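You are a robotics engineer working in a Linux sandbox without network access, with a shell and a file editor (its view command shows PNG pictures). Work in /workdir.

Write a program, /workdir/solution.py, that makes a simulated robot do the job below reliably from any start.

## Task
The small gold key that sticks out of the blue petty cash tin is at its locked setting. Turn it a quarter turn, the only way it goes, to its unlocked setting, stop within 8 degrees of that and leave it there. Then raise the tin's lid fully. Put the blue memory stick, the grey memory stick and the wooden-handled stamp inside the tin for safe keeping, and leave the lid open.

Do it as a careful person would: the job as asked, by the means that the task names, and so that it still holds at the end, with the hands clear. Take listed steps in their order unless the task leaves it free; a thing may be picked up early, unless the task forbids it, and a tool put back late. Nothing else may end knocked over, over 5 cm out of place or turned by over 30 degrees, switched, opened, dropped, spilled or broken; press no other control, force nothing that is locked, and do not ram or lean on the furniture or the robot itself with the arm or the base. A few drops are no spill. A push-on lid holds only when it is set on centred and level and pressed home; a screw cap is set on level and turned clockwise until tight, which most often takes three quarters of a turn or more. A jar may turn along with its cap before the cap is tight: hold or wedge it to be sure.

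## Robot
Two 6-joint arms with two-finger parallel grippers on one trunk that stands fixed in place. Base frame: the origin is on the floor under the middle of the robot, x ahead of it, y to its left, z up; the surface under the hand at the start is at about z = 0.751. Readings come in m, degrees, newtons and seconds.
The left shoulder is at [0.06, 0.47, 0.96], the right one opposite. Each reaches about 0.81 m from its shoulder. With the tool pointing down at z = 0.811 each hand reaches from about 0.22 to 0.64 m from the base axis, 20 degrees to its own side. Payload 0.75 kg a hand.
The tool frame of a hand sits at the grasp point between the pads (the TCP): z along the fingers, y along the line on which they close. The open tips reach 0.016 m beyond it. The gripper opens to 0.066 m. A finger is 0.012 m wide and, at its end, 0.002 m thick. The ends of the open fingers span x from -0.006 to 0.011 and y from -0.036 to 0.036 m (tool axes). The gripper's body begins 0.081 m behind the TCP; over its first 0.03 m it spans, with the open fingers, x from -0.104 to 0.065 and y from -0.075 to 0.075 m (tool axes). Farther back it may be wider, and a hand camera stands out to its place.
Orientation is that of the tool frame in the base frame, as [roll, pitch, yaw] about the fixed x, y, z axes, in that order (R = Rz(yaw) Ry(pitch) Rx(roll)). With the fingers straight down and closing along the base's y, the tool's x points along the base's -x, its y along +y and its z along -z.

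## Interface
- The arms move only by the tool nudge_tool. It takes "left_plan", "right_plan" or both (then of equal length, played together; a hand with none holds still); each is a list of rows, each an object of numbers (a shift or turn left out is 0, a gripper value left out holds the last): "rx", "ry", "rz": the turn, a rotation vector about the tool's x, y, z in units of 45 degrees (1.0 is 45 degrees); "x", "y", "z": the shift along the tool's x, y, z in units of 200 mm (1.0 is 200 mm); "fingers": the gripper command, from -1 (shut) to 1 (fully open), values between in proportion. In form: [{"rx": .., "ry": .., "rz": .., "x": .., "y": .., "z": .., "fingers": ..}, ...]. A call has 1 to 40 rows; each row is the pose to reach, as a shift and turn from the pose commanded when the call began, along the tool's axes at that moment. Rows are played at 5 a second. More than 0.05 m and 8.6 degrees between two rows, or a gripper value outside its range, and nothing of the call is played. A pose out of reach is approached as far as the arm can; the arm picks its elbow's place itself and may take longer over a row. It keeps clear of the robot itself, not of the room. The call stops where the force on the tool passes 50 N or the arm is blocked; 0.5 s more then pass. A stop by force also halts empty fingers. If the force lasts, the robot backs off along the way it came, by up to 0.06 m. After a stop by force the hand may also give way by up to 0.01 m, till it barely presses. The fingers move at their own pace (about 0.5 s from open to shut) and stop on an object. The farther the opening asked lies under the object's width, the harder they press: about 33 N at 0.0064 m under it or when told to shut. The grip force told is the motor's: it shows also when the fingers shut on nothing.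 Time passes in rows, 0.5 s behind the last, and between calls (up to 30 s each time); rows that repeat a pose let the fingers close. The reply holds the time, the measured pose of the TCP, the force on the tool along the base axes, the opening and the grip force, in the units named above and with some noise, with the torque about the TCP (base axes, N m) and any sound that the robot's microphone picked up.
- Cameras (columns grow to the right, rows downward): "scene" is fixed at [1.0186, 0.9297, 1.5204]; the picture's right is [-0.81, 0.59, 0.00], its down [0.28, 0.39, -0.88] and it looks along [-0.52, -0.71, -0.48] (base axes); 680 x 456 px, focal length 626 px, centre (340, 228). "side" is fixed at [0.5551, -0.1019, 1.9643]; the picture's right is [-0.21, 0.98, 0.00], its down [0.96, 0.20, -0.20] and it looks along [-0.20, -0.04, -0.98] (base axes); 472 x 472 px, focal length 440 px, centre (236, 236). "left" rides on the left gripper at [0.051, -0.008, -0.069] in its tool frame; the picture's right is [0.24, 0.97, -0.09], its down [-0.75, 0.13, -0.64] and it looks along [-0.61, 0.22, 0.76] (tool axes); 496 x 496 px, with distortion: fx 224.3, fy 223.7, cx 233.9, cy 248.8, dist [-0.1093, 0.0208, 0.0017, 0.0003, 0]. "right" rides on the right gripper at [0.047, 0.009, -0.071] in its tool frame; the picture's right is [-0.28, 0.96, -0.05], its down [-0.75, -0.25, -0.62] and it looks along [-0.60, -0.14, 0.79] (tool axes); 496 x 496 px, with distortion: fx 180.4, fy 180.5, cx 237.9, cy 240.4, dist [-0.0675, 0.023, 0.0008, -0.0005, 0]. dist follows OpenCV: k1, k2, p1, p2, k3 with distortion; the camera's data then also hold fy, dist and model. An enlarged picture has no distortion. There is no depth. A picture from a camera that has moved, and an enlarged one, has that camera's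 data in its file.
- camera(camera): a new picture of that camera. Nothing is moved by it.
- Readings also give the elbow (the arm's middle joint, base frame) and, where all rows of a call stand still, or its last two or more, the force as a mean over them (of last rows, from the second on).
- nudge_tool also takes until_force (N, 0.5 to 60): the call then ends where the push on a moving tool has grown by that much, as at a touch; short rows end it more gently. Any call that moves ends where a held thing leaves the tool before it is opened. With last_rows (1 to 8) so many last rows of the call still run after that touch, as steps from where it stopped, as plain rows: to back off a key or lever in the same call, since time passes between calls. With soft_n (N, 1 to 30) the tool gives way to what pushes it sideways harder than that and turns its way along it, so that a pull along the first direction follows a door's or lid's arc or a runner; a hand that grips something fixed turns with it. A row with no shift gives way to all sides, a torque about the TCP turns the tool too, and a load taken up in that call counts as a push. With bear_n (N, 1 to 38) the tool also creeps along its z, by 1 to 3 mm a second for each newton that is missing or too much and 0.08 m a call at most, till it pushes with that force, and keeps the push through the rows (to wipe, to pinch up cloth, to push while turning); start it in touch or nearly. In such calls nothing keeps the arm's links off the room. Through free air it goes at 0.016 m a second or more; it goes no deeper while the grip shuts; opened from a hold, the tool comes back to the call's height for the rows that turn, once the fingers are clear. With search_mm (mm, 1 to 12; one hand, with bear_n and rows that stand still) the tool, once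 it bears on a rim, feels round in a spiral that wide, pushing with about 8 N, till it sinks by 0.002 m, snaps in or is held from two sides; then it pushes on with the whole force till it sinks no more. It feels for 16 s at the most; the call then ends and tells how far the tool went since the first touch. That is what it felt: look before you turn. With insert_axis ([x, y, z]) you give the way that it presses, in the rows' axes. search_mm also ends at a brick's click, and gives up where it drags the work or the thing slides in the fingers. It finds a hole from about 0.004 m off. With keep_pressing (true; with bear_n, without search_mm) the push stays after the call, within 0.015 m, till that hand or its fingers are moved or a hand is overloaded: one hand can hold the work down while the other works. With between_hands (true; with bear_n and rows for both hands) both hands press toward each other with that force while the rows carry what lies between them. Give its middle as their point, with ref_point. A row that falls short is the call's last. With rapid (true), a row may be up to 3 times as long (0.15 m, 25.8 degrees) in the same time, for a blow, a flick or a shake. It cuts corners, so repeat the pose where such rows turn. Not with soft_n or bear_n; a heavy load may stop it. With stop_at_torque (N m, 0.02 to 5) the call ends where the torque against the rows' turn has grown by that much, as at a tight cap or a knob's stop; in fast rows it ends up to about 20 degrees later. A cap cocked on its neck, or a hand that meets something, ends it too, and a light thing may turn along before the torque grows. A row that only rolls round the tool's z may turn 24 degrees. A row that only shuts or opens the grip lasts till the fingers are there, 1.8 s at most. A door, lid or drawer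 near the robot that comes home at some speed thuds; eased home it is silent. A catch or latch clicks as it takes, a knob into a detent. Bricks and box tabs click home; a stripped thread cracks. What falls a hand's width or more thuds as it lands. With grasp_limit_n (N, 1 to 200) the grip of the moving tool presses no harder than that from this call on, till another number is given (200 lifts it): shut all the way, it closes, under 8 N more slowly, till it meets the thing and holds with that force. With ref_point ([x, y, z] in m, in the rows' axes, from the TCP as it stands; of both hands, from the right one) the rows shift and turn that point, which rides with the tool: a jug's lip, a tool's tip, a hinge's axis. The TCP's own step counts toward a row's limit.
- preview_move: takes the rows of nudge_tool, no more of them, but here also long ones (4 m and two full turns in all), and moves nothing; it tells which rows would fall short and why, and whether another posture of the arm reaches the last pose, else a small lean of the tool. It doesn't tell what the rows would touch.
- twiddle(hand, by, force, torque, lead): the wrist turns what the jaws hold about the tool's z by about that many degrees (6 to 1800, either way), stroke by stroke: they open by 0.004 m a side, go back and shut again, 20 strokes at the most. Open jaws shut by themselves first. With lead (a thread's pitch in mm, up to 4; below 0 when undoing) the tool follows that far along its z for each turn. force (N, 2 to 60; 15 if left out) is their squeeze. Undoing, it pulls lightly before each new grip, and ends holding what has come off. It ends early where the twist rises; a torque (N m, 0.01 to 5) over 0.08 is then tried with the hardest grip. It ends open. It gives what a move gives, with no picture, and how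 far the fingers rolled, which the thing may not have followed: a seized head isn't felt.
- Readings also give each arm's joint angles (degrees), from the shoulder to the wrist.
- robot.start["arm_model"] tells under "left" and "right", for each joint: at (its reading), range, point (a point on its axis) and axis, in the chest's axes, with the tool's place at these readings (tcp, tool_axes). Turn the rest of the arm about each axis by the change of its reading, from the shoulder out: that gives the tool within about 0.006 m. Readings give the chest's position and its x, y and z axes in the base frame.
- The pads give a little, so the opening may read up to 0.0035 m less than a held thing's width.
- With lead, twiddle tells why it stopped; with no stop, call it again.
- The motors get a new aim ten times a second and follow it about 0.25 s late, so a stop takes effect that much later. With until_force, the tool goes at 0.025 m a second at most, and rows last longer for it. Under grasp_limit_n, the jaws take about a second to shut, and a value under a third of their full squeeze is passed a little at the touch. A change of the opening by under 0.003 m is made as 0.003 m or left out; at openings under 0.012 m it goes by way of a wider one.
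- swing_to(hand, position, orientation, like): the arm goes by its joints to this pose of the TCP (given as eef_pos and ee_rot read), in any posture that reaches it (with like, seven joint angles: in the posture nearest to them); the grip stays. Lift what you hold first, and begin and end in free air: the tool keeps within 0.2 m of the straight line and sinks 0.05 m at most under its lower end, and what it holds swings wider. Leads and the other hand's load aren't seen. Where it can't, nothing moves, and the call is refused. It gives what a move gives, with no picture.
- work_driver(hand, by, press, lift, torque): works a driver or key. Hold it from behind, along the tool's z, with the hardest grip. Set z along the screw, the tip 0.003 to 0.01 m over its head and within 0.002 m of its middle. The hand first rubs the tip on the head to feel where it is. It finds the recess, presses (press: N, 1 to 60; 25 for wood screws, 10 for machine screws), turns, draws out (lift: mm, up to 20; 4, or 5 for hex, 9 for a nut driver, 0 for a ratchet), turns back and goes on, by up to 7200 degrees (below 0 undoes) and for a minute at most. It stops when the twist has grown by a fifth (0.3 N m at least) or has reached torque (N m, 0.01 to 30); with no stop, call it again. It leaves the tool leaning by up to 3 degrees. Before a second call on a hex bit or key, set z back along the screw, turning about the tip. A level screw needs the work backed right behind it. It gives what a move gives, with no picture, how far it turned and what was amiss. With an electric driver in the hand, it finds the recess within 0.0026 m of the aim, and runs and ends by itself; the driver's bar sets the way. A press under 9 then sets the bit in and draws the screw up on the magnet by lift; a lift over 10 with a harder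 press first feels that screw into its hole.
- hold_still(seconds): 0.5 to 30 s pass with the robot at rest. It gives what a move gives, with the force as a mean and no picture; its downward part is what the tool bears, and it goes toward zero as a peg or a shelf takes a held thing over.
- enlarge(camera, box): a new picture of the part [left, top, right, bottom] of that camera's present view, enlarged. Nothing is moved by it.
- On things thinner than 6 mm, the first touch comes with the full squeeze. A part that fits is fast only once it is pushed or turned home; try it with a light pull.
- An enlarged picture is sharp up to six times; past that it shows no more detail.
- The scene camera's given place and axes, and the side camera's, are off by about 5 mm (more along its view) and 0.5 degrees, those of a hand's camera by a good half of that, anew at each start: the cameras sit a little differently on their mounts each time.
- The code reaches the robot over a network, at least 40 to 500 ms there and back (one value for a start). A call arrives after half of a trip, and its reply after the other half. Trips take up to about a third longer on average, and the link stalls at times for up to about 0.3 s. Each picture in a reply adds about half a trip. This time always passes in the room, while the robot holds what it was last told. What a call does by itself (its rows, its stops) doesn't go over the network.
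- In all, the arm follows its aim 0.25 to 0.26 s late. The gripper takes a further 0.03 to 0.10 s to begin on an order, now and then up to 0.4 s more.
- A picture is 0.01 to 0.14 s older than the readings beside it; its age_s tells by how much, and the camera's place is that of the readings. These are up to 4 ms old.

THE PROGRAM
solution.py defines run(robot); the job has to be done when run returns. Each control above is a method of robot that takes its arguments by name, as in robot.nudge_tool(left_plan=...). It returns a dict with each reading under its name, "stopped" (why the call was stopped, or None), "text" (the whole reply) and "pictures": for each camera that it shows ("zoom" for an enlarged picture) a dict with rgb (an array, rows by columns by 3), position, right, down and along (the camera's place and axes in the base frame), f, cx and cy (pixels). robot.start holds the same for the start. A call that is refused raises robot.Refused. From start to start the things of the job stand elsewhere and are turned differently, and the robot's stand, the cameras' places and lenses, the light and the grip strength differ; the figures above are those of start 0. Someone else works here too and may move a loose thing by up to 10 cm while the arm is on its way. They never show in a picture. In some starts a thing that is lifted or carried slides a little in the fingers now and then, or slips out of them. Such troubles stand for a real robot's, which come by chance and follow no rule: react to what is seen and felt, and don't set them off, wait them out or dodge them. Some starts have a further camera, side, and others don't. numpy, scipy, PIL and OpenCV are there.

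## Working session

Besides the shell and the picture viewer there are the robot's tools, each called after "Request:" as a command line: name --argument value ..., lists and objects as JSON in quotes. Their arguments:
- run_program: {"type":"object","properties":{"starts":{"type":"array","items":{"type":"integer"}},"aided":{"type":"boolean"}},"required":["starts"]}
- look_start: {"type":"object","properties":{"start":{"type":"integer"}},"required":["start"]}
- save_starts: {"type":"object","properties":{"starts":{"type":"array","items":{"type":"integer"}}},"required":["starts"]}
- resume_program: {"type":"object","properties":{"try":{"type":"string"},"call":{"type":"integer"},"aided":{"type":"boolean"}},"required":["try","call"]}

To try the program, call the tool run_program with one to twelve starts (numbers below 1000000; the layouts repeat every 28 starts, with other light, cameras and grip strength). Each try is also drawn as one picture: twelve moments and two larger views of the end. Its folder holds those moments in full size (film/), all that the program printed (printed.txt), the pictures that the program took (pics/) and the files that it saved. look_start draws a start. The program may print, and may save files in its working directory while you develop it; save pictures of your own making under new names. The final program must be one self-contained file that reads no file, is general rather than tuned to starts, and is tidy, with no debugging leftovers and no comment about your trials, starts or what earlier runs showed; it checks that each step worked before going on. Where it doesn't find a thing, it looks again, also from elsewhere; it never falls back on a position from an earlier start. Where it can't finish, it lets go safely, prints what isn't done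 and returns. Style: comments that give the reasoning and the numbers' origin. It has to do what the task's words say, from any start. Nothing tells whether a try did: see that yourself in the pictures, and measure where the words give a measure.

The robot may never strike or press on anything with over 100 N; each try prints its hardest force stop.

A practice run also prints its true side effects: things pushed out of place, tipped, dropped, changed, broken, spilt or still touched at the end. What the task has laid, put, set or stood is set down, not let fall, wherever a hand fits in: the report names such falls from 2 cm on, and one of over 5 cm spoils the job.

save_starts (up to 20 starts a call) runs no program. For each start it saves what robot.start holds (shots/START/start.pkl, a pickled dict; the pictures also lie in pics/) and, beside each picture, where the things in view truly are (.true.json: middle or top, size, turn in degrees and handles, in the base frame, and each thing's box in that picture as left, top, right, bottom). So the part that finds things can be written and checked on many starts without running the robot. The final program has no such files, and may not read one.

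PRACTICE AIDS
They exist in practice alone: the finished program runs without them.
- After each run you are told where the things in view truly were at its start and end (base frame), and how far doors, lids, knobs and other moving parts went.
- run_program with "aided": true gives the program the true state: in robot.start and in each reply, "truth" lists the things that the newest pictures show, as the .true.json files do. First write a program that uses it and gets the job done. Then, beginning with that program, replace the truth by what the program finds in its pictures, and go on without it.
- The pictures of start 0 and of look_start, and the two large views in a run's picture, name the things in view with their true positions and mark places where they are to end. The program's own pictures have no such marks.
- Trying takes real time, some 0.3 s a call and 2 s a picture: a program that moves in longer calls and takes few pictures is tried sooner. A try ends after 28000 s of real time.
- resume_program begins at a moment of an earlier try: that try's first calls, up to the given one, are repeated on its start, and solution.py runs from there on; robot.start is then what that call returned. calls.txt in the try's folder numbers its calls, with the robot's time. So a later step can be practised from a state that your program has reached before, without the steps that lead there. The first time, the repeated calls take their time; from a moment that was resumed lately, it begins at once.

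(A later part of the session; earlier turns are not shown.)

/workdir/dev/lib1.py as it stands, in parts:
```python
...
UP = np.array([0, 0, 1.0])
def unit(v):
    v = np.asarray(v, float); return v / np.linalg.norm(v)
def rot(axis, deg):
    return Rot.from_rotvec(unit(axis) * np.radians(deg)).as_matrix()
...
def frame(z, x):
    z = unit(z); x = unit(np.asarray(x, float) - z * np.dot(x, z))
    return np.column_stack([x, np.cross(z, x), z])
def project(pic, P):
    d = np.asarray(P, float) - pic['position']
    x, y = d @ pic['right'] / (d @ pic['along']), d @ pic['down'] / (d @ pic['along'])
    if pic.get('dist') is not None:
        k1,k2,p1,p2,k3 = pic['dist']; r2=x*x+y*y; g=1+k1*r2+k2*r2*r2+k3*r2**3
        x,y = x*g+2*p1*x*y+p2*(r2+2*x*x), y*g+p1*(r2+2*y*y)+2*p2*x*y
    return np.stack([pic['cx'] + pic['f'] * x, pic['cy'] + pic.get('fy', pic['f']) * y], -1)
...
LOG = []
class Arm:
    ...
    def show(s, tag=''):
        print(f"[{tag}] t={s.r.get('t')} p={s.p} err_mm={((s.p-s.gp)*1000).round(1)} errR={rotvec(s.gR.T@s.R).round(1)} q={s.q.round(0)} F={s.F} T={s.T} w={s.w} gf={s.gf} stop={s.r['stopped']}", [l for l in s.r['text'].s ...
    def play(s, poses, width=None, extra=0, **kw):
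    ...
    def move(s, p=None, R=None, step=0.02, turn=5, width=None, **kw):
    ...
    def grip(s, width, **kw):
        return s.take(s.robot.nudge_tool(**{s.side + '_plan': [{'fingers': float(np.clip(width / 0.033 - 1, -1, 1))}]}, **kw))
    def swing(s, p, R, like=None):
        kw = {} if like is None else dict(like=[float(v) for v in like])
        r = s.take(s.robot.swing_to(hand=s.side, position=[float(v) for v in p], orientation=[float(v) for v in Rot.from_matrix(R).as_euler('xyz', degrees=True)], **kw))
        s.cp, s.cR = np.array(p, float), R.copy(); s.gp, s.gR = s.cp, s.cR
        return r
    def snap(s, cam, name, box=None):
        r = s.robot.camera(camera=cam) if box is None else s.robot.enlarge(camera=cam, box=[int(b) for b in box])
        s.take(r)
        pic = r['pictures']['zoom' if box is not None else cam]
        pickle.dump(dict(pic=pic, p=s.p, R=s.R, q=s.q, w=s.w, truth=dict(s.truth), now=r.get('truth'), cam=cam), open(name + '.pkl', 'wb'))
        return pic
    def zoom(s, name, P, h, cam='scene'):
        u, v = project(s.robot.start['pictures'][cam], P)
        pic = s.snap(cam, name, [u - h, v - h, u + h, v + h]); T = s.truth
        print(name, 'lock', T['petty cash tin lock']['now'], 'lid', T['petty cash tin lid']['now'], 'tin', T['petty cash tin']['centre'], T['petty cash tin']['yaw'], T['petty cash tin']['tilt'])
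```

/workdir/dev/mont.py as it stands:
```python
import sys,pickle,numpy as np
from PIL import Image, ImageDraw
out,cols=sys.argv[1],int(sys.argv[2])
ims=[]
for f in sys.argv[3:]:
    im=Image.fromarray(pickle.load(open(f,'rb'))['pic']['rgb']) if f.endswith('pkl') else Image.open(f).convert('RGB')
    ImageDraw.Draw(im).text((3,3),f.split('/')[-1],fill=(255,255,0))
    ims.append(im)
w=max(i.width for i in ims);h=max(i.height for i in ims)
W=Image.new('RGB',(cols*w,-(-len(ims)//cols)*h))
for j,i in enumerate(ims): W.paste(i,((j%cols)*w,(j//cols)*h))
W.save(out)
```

View /workdir/dev/v.png

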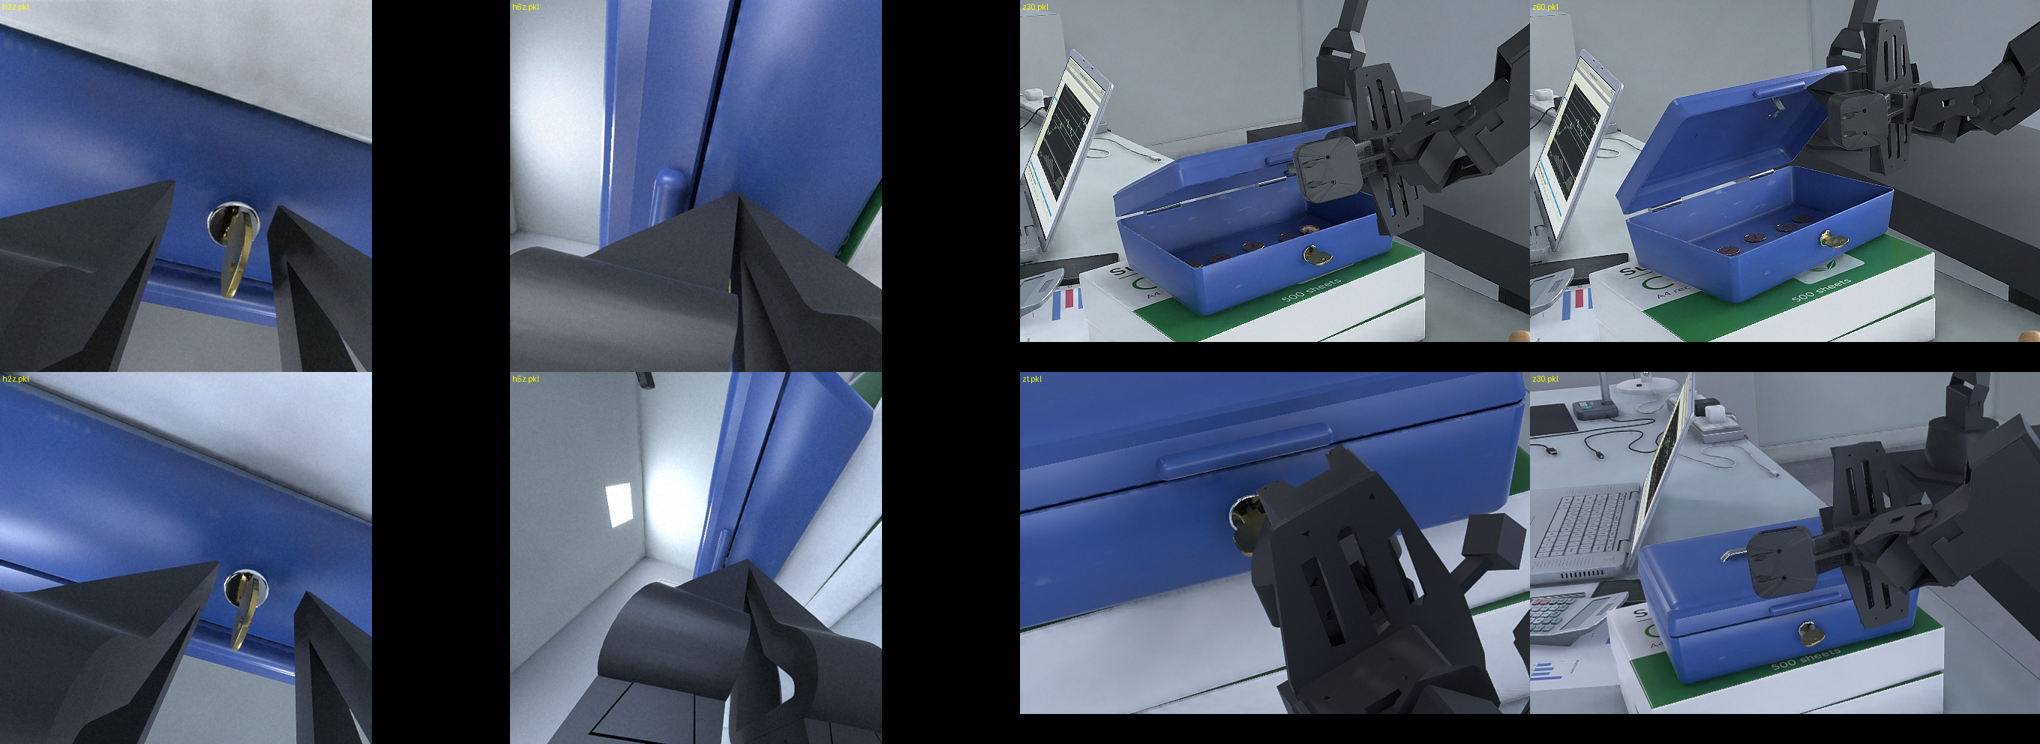

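```bash
cd /workdir; cat >> dev/lib1.py <<'E'
import builtins
_f = None
def print(*a, **k):
    global _f
    if _f is None: _f = open('log.txt', 'w')
    builtins.print(*a, **k, file=_f, flush=True)
E
cat > dev/e6.py <<'E'
def run(robot):
    a = Arm(robot, 'left')
    T = a.truth
    n = unit(T['petty cash tin lock']['axis']); key = np.array(T['petty cash tin lock']['pivot']) + 0.021 * n
    piv = np.array(T['petty cash tin lid']['pivot']); ax = unit(T['petty cash tin lid']['axis'])
    c = np.array(T['petty cash tin']['centre'])
    R = frame(-n, -UP)
    Rl = frame(-n * np.cos(np.radians(55)) - UP * np.sin(np.radians(55)), -UP)
    a.swing(key + n * 0.13 + UP * 0.10, Rl); a.show('swing')
    a.move(key + n * 0.06, R); a.show('pre')
    a.move(key + n * 0.016, step=0.008, width=0.03); a.show('at')
    a.grip(0, grasp_limit_n=25); a.show('shut')
    p = a.p.copy()
    for d in (1, 2, 3, 4, -1.5):
        a.move(p + n * d / 1000); a.move(); a.show('pull%.1f' % d)
        for k in (15, 22, 30):
            a.move(R=rot(n, k) @ R); a.show('turn')
        a.zoom('zp%d' % d, key, 38); print(T['petty cash key'], T['petty cash tin lock']['pivot'])
        if T['petty cash tin lock']['now'] > 3: a.move(R=rot(n, -12) @ R)
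        a.move(R=R)
        a.zoom('zq%d' % d, key, 38)
    a.move(R=rot(n, 106) @ R); a.show('turn')
    a.zoom('zt', key, 38)
    R1 = rot(n, 90) @ R
    a.grip(0.016); a.show('open')
    piv = np.array(T['petty cash tin lid']['pivot']); key = np.array(T['petty cash tin lock']['pivot']) + 0.021 * n
    a.move(key + n * 0.05, step=0.01); a.show('back')
    a.move(key + n * 0.05 + UP * 0.013 - ax * 0.015, R1, width=0); a.show('up')
    a.snap('left', 'h5z', [0, 0, 420, 420])
    p0 = key + n * 0.007 + UP * 0.013 - ax * 0.015
    a.move(p0, step=0.008); a.show('under')
    a.snap('left', 'h6z', [100, 80, 340, 320])
    def at(deg):
        r = np.interp(deg, [0, 60, 105], [0.1685, 0.166, 0.162]); up = np.interp(deg, [0, 5], [-0.007, 0.002])
        Q = rot(UP, np.interp(deg, [50, 105], [0, 32])) @ rot(ax, np.interp(deg, [5, 40, 60, 105], [0, 20, 20, 18])) @ R1
        return piv - 0.015 * ax + rot(ax, deg) @ (r * n + up * UP) - Q[:, 2] * 0.016, Q
    a.play([at(d) for d in np.arange(0, 31, 2)]); a.show('lift')
    a.zoom('z30', c + UP * 0.08, 90)
    a.snap('left', 'h30z', [100, 80, 340, 320])
    a.play([at(d) for d in np.arange(32, 61, 2)]); a.show('lift')
    a.zoom('z60', c + UP * 0.08, 90)
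    a.snap('left', 'h60z', [100, 80, 340, 320])
    for d in range(70, 111, 10):
        a.play([at(d - k) for k in (8, 6, 4, 2, 0)]); a.show('lift%d' % d)
        a.zoom('z%d' % d, c + UP * 0.08, 90)
        a.snap('left', 'h%dz' % d, [100, 80, 340, 320])
    a.move(a.p - a.R[:, 2] * 0.03 + UP * 0.02); a.show('off')
    a.move(key + n * 0.05 + UP * 0.19, R1)
    a.move(key + n * 0.15 + UP * 0.17, Rl, width=0.066)
    a.zoom('open_scene', c + UP * 0.07, 90); a.zoom('open_side', c - n * 0.03, 100, 'side')
    a.snap('left', 'h8z', [0, 0, 420, 420])
    pickle.dump(LOG, open('log.pkl', 'wb'))
E
cat dev/lib1.py dev/e6.py > solution.py
```

```text
(no output)
```

Request:
run_program --starts '[0]' --aided true

```text
start 0: the program ran to its end; ended at 97 s after 84 calls; force stops 0; side effects: none; picture: runs/008_start0/film.png
truly, at the start (base frame, m): petty cash tin lock middle [0.529, 0.09, 0.889], turned to 0.0 degrees (shut 0.0, open 90.0); petty cash tin lid middle [0.535, 0.02, 0.931], turned to -0.0 degrees (shut 0.0, open 105.0); backup memory stick middle [0.429, 0.224, 0.755], turned 93.0 degrees; archive memory stick middle [0.678, 0.212, 0.755], turned 91.0 degrees; petty cash tin middle [0.535, 0.017, 0.881], turned -174.0 degrees; paid stamp middle [0.303, 0.22, 0.79], turned 86.0 degrees; petty cash key middle [0.527, 0.108, 0.888], turned -174.0 degrees; laptop lid middle [0.553, -0.583, 0.876], turned to 116.3 degrees (shut 0.0, open 116.0)
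truly, at the end (base frame, m): petty cash tin lock middle [0.531, 0.084, 0.887], turned to 90.0 degrees (shut 0.0, open 90.0); petty cash tin lid middle [0.548, -0.119, 0.989], turned to 105.0 degrees (shut 0.0, open 105.0); backup memory stick middle [0.429, 0.224, 0.755], turned 93.0 degrees; cash box top [0.536, 0.011, 0.859], turned -175.0 degrees; archive memory stick middle [0.678, 0.212, 0.755], turned 91.0 degrees; petty cash tin middle [0.536, 0.011, 0.881], turned -175.0 degrees; paid stamp middle [0.303, 0.22, 0.79], turned 86.0 degrees; petty cash key middle [0.528, 0.102, 0.888], turned 5.0 degrees; coin middle [0.45, 0.034, 0.86], turned 13.0 degrees; lid middle [0.819, 0.279, 0.961], turned 144.0 degrees; coin middle [0.578, -0.007, 0.86], turned 107.0 degrees; coin middle [0.49, -0.015, 0.86], turned -159.0 degrees; coin middle [0.535, -0.016, 0.86], turned 154.0 degrees; ream of paper middle [0.532, 0.002, 0.829], turned -175.0 degrees; coin middle [0.611, -0.009, 0.86], turned 60.0 degrees; coin middle [0.459, -0.023, 0.86], turned -112.0 degrees
truly, parts that move: petty cash tin lock turns from 0 (shut) to 90 (open) degrees: 0 at the start, 0 to 90 on the way, 90 at the end; petty cash tin lid turns from 0 (shut) to 105 (open) degrees: -0 at the start, -0 to 105 on the way, 105 at the end; laptop lid turns from 0 (shut) to 116 (open) degrees: 116.3 at the start, 116.3 to 116.3 on the way, 116.3 at the end; calculator equals key slides from 0 (shut) to 2 (open) mm: -0 at the start, -0 to -0 on the way, -0 at the end
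```

```bash
cd /workdir; R=runs/008_start0; sed -E 's/errR=[^q]*q/q/; s/ +/ /g; s/stop=None//; s/.size.: [^y]*//; s/.box.*\}//' $R/log.txt | grep -v '^\[turn\]' | cut -c1-170; python3 dev/mont.py dev/v.png 4 $R/h30z.pkl $R/h60z.pkl $R/h90z.pkl $R/h110z.pkl $R/z90.pkl $R/z110.pkl $R/open_scene.pkl $R/open_side.pkl;  python3 -c "
from PIL import Image
im=Image.open('dev/v.png'); im.resize((im.width*3//4,im.height*3//4)).save('dev/v.png')"
```

```text
[swing] t=2.5 p=[0.5126 0.2373 0.9858] err_mm=[-1.4 0. -2.2] q=[ 15. 22. 81. 35. 68. -80.] F=[ 3.7 -1.1 6.3] T=[ 0.17 0.31 -0.21] w=0.0661 gf=0.1  []
[pre] t=5.5 p=[0.5198 0.1679 0.8895] err_mm=[-1.1 0.3 1.5] q=[ 13. 47. 93. 104. 78. -142.] F=[-15.3 3.5 7.1] T=[0.38 0.06 0.12] w=0.0661 gf=0.1  []
[at] t=7.4 p=[0.5248 0.1236 0.889 ] err_mm=[-0.5 -0.2 1. ] q=[ 18. 49. 88. 108. 74. -140.] F=[-14.5 6.8 7.8] T=[-0.16 -0.05 -0.35] w=0.03 gf=0.0  []
[shut] t=8.9 p=[0.5257 0.1229 0.8889] err_mm=[ 0.4 -0.9 0.9] q=[ 18. 50. 88. 108. 74. -140.] F=[-12.8 4.4 6.2] T=[-0.04 -0.04 -0.17] w=0.0011 gf=30.0  []
[pull1.0] t=10.7 p=[0.5246 0.1234 0.8892] err_mm=[-1. -0.5 0.3] q=[ 18. 49. 88. 108. 74. -140.] F=[-14.5 2.8 5.2] T=[0.26 0.04 0.39] w=0.0011 gf=30.5  []
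zp1 lock 15.6 lid -0.0 tin [0.535, 0.018, 0.881] -174.0 0
{'name': 'petty cash key', 'centre': [0.526, 0.109, 0.888], yaw': -174.0, 'tilt': 89, 'foot_top_z': [0.877, 0.898]} [0.528, 0.087, 0.888]
zq1 lock 10.4 lid -0.0 tin [0.535, 0.018, 0.881] -174.0 0
[pull2.0] t=20.2 p=[0.5252 0.1239 0.889 ] err_mm=[-0.3 -1. 0.1] q=[ 18. 49. 88. 108. 74. -140.] F=[15.9 -7.9 -9.1] T=[0.33 0.1 0.13] w=0.0011 gf=30.2  []
zp2 lock 37.6 lid -0.0 tin [0.535, 0.018, 0.881] -174.0 0
{'name': 'petty cash key', 'centre': [0.526, 0.109, 0.888], yaw': -174.0, 'tilt': 90, 'foot_top_z': [0.877, 0.898]} [0.528, 0.088, 0.888]
zq2 lock 10.4 lid -0.0 tin [0.535, 0.018, 0.881] -174.0 0
[pull3.0] t=29.4 p=[0.5244 0.1244 0.8893] err_mm=[-1. -1.5 0.4] q=[ 18. 49. 88. 108. 74. -140.] F=[10.5 -5.5 -5.5] T=[-0.09 -0.02 -0.02] w=0.0011 gf=30.1  []
zp3 lock 37.2 lid -0.0 tin [0.535, 0.018, 0.881] -174.0 0
{'name': 'petty cash key', 'centre': [0.526, 0.109, 0.888], yaw': -174.0, 'tilt': 90, 'foot_top_z': [0.877, 0.898]} [0.528, 0.088, 0.888]
zq3 lock 10.4 lid -0.0 tin [0.535, 0.018, 0.881] -174.0 0
[pull4.0] t=38.9 p=[0.524 0.1248 0.8889] err_mm=[-1.3 -2.1 0. ] q=[ 18. 49. 88. 108. 74. -140.] F=[ 15.6 -8.2 -10.7] T=[-0.19 0. 0.12] w=0.0011 gf=30.1  []
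zp4 lock 37.3 lid -0.0 tin [0.534, 0.019, 0.881] -174.0 0
{'name': 'petty cash key', 'centre': [0.525, 0.11, 0.888], yaw': -174.0, 'tilt': 90, 'foot_top_z': [0.877, 0.898]} [0.527, 0.088, 0.888]
zq4 lock 10.3 lid -0.0 tin [0.534, 0.019, 0.881] -174.0 0
[pull-1.5] t=48.6 p=[0.5264 0.1231 0.8889] err_mm=[0.6 1.7 0. ] q=[ 18. 50. 88. 108. 74. -140.] F=[-12. 8. 3.2] T=[-0.21 -0.08 -0.34] w=0.0011 gf=30.0  []
zp-1 lock 36.8 lid -0.0 tin [0.536, 0.017, 0.881] -175.0 0
{'name': 'petty cash key', 'centre': [0.527, 0.108, 0.888], yaw': -175.0, 'tilt': 90, 'foot_top_z': [0.877, 0.898]} [0.529, 0.086, 0.888]
zq-1 lock 10.4 lid -0.0 tin [0.536, 0.016, 0.881] -175.0 0
zt lock 90.0 lid -0.0 tin [0.535, 0.016, 0.881] -175.0 0
[open] t=62.7 p=[0.5263 0.1222 0.8884] err_mm=[ 0.5 0.8 -0.5] q=[ 18. 50. 88. 108. 74. -34.] F=[ 0.2 0.6 -0.4] T=[ 0.45 -0.04 0.17] w=0.0162 gf=0.0  []
[back] t=64.1 p=[0.5205 0.1545 0.8869] err_mm=[-1.4 -1.1 -1.1] q=[ 15. 48. 92. 106. 77. -36.] F=[ 16.1 -6.1 -10.8] T=[0.22 0.07 0.35] w=0.0162 gf=0.0  []
[up] t=65.5 p=[0.5069 0.1541 0.9003] err_mm=[-0.1 -0.1 -0.7] q=[ 15. 45. 96. 107. 77. -52.] F=[ 15.8 -3. -11.5] T=[-0.25 0.02 -0.24] w=0.0 gf=16.0  []
[under] t=67.6 p=[0.512 0.1138 0.9026] err_mm=[0.7 2.4 1.6] q=[ 20. 46. 91. 110. 73. -51.] F=[-16.7 10.3 8.1] T=[-0.22 -0.08 -0.3 ] w=0.0 gf=15.5  []
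[lift] t=71.7 p=[0.5138 0.0894 0.9947] err_mm=[ 1.6 2.3 -3.6] q=[ 23. 32. 86. 90. 58. -24.] F=[-2.4 4.1 -8.9] T=[-0.26 0.12 -0.31] w=0.0 gf=15.3  []
z30 lock 90.0 lid 28.4 tin [0.537, 0.012, 0.881] -175.0 0
[lift] t=75.8 p=[0.5178 0.0253 1.056 ] err_mm=[ 0.8 1.2 -3.2] q=[32. 30. 72. 74. 45. 2.] F=[ 0.4 2.5 -9. ] T=[-0.08 0.17 -0.33] w=0.0 gf=15.6  []
z60 lock 90.0 lid 58.7 tin [0.537, 0.012, 0.881] -175.0 0
[lift70] t=78.0 p=[ 0.5192 -0.0021 1.0694] err_mm=[ 1.1 0.7 -0.8] q=[36. 30. 70. 70. 37. 10.] F=[-16.2 14.6 -3.1] T=[-0.06 0.2 -0.34] w=0.0 gf=15.2  []
z70 lock 90.0 lid 69.4 tin [0.537, 0.012, 0.881] -175.0 0
[lift80] t=80.0 p=[ 0.5198 -0.0313 1.0771] err_mm=[ 0.3 -0.1 0.8] q=[40. 32. 66. 64. 28. 20.] F=[-15.7 15. -1.1] T=[ 0. 0.2 -0.32] w=0.0 gf=15.4  []
z80 lock 90.0 lid 84.6 tin [0.537, 0.012, 0.881] -175.0 0
[lift90] t=82.1 p=[ 0.5213 -0.0604 1.079 ] err_mm=[ 0.4 -0.2 1.5] q=[45. 35. 61. 49. 20. 37.] F=[-16.2 14.9 -0.2] T=[ 0.09 0.26 -0.31] w=0.0 gf=15.3  []
z90 lock 90.0 lid 105.0 tin [0.537, 0.012, 0.881] -175.0 0
[lift100] t=84.3 p=[ 0.5226 -0.0886 1.0758] err_mm=[0.2 0.4 2.2] q=[49. 39. 54. 24. 16. 65.] F=[-16.9 17.2 -0.9] T=[ 0.24 0.31 -0.16] w=0.0 gf=15.3  []
z100 lock 90.0 lid 105.0 tin [0.537, 0.012, 0.881] -175.0 0
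[lift110] t=86.4 p=[ 0.5247 -0.1154 1.069 ] err_mm=[0.2 1.1 3.5] q=[51. 46. 44. 3. 18. 87.] F=[-20.2 25.9 -5.4] T=[-0.36 -0.17 0.01] w=0.0 gf=15.6  []
z110 lock 90.0 lid 105.0 tin [0.537, 0.01, 0.886] -175.0 3
[off] t=88.1 p=[ 0.5094 -0.0931 1.098 ] err_mm=[ 2.2 -0.3 -0. ] q=[51. 38. 53. 3. 17. 87.] F=[ 19.9 -21.6 1.9] T=[-0.32 -0.14 0.03] w=0.0 gf=15.2  []
open_scene lock 90.0 lid 105.0 tin [0.536, 0.011, 0.881] -175.0 0
open_side lock 90.0 lid 105.0 tin [0.536, 0.011, 0.881] -175.0 0
```

View /workdir/dev/v.png

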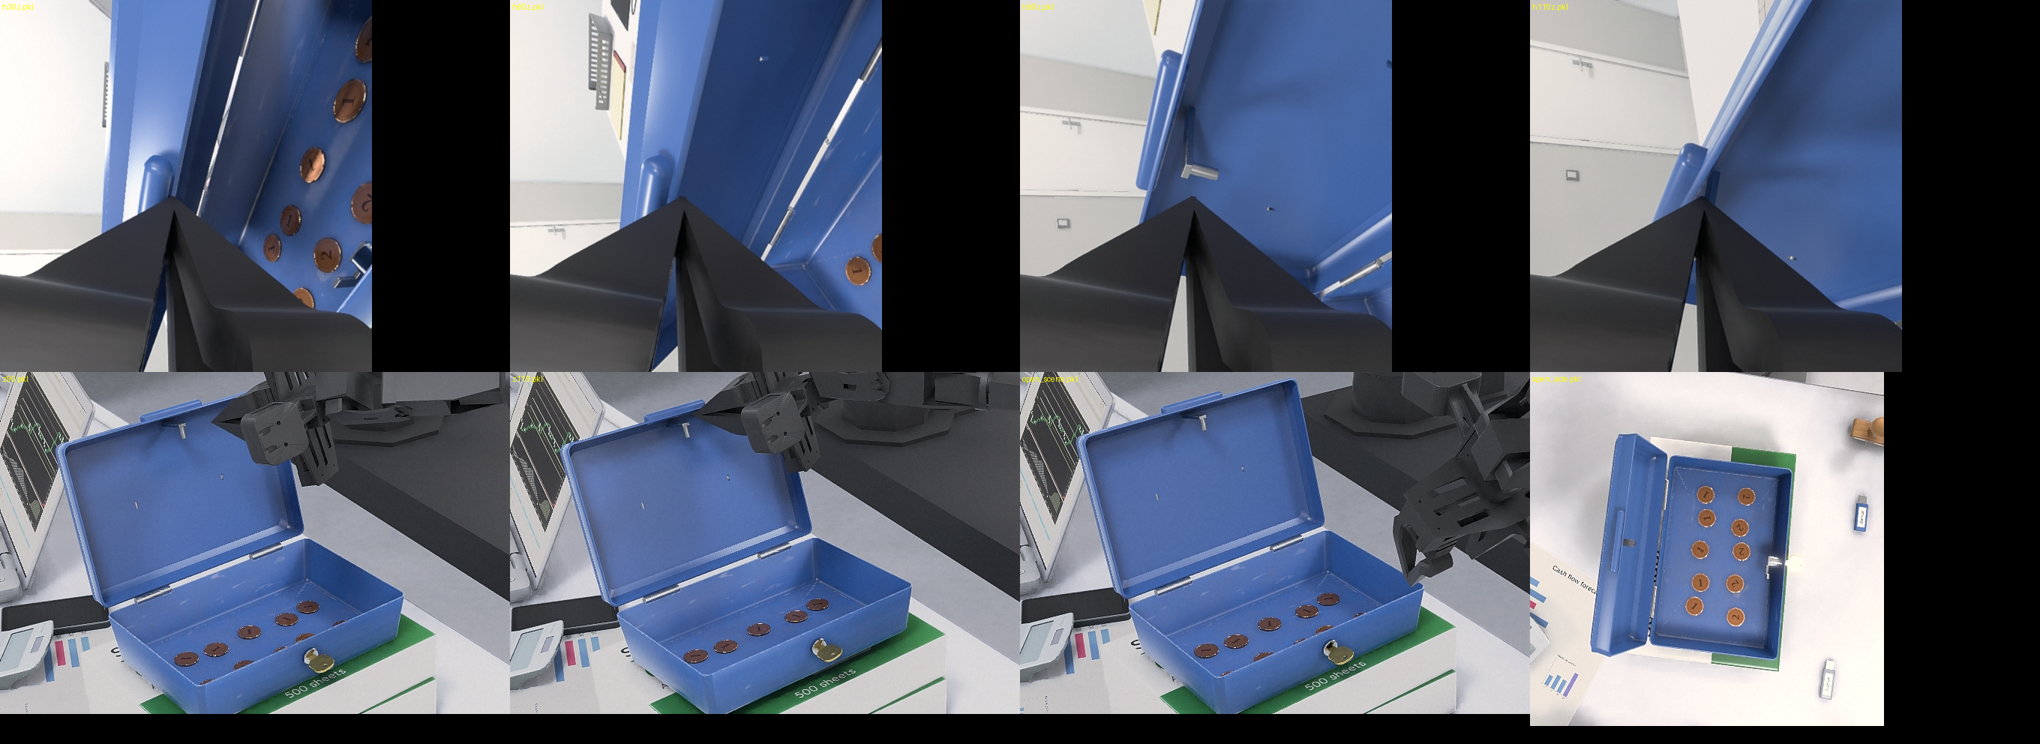

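```bash
cd /workdir
cat > dev/e7.py <<'E'
def run(robot):
    T0 = {t['name']: t for t in robot.start['truth']}
    side = 'left' if T0['petty cash tin']['centre'][1] > -0.25 else 'right'
    a = Arm(robot, side); T = a.truth
    c = np.array(T['petty cash tin']['centre']); ax = unit(T['petty cash tin lid']['axis']); n = np.cross(UP, ax)
    key = c + 0.0913 * n + 0.0065 * UP
    def zoom(name, P, h, cam='scene'):
        if cam not in robot.start['pictures']: return
        pic = robot.start['pictures'][cam]
        u, v = project(pic, P); h = h * pic['f'] / ((P - pic['position']) @ pic['along']); H, W = pic['rgb'].shape[:2]
        try: a.snap(cam, name, [max(0, u - h), max(0, v - h * H / W), min(W, u + h), min(H, v + h * H / W)])
        except robot.Refused as e: print(name, e)
    zoom('s_tin', c + UP * 0.01, 0.19); zoom('t_tin', c, 0.19, 'side')
    zoom('s_front', c + n * 0.19 - UP * 0.12, 0.36); zoom('t_front', c + n * 0.19 - UP * 0.12, 0.36, 'side')
    R = frame(-n, -UP); R1 = rot(n, 90) @ R
    a.swing(a.p, a.R)
    a.snap(side, 'h_start', [0, 0, 496, 496])
    a.move(c + n * 0.24 - ax * 0.03 + UP * 0.2, rot(ax, 75) @ R); a.show('survey')
    a.snap(side, 'h_survey', [0, 0, 496, 496])
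    a.move(key + n * 0.07 + UP * 0.06, rot(ax, 20) @ R); a.show('pre')
    a.snap(side, 'h_pre', [0, 0, 496, 496])
    a.move(key + n * 0.065, R); a.move(key + n * 0.05, R); a.show('key')
    a.snap(side, 'h_key', [30, 0, 460, 430])
    a.move(key + n * 0.05 + UP * 0.013, R1); a.show('lip')
    a.snap(side, 'h_lip', [30, 0, 460, 430])
    a.move(key + n * 0.07 + UP * 0.15, rot(ax, 40) @ R1)
    sh = np.array([0.06, 0.47 if side == 'left' else -0.47, 0])
    for name, tag in [('archive memory stick', 'grey'), ('backup memory stick', 'blue'), ('paid stamp', 'stamp')]:
        P = np.array(T[name]['centre']); P[2] = T[name]['foot_top_z'][1]
        out = unit((P - sh) * [1, 1, 0])
        z = unit(-UP + out * (0.62 if tag == 'grey' else 0.1) - n * (0.1 if tag == 'grey' else 0.3))
        Q = frame(z, -ax)
        a.move(P - z * 0.09 + UP * 0.13, Q); a.move(P - z * 0.09, Q); a.show(tag)
        a.snap(side, 'h_' + tag, [60, 0, 420, 360])
        a.move(P - z * 0.09 + UP * 0.13, Q)
    pickle.dump(LOG, open('log.pkl', 'wb')); pickle.dump(robot.start, open('start.pkl', 'wb'))
E
cat dev/lib1.py dev/e7.py > solution.py
```

```text
(no output)
```

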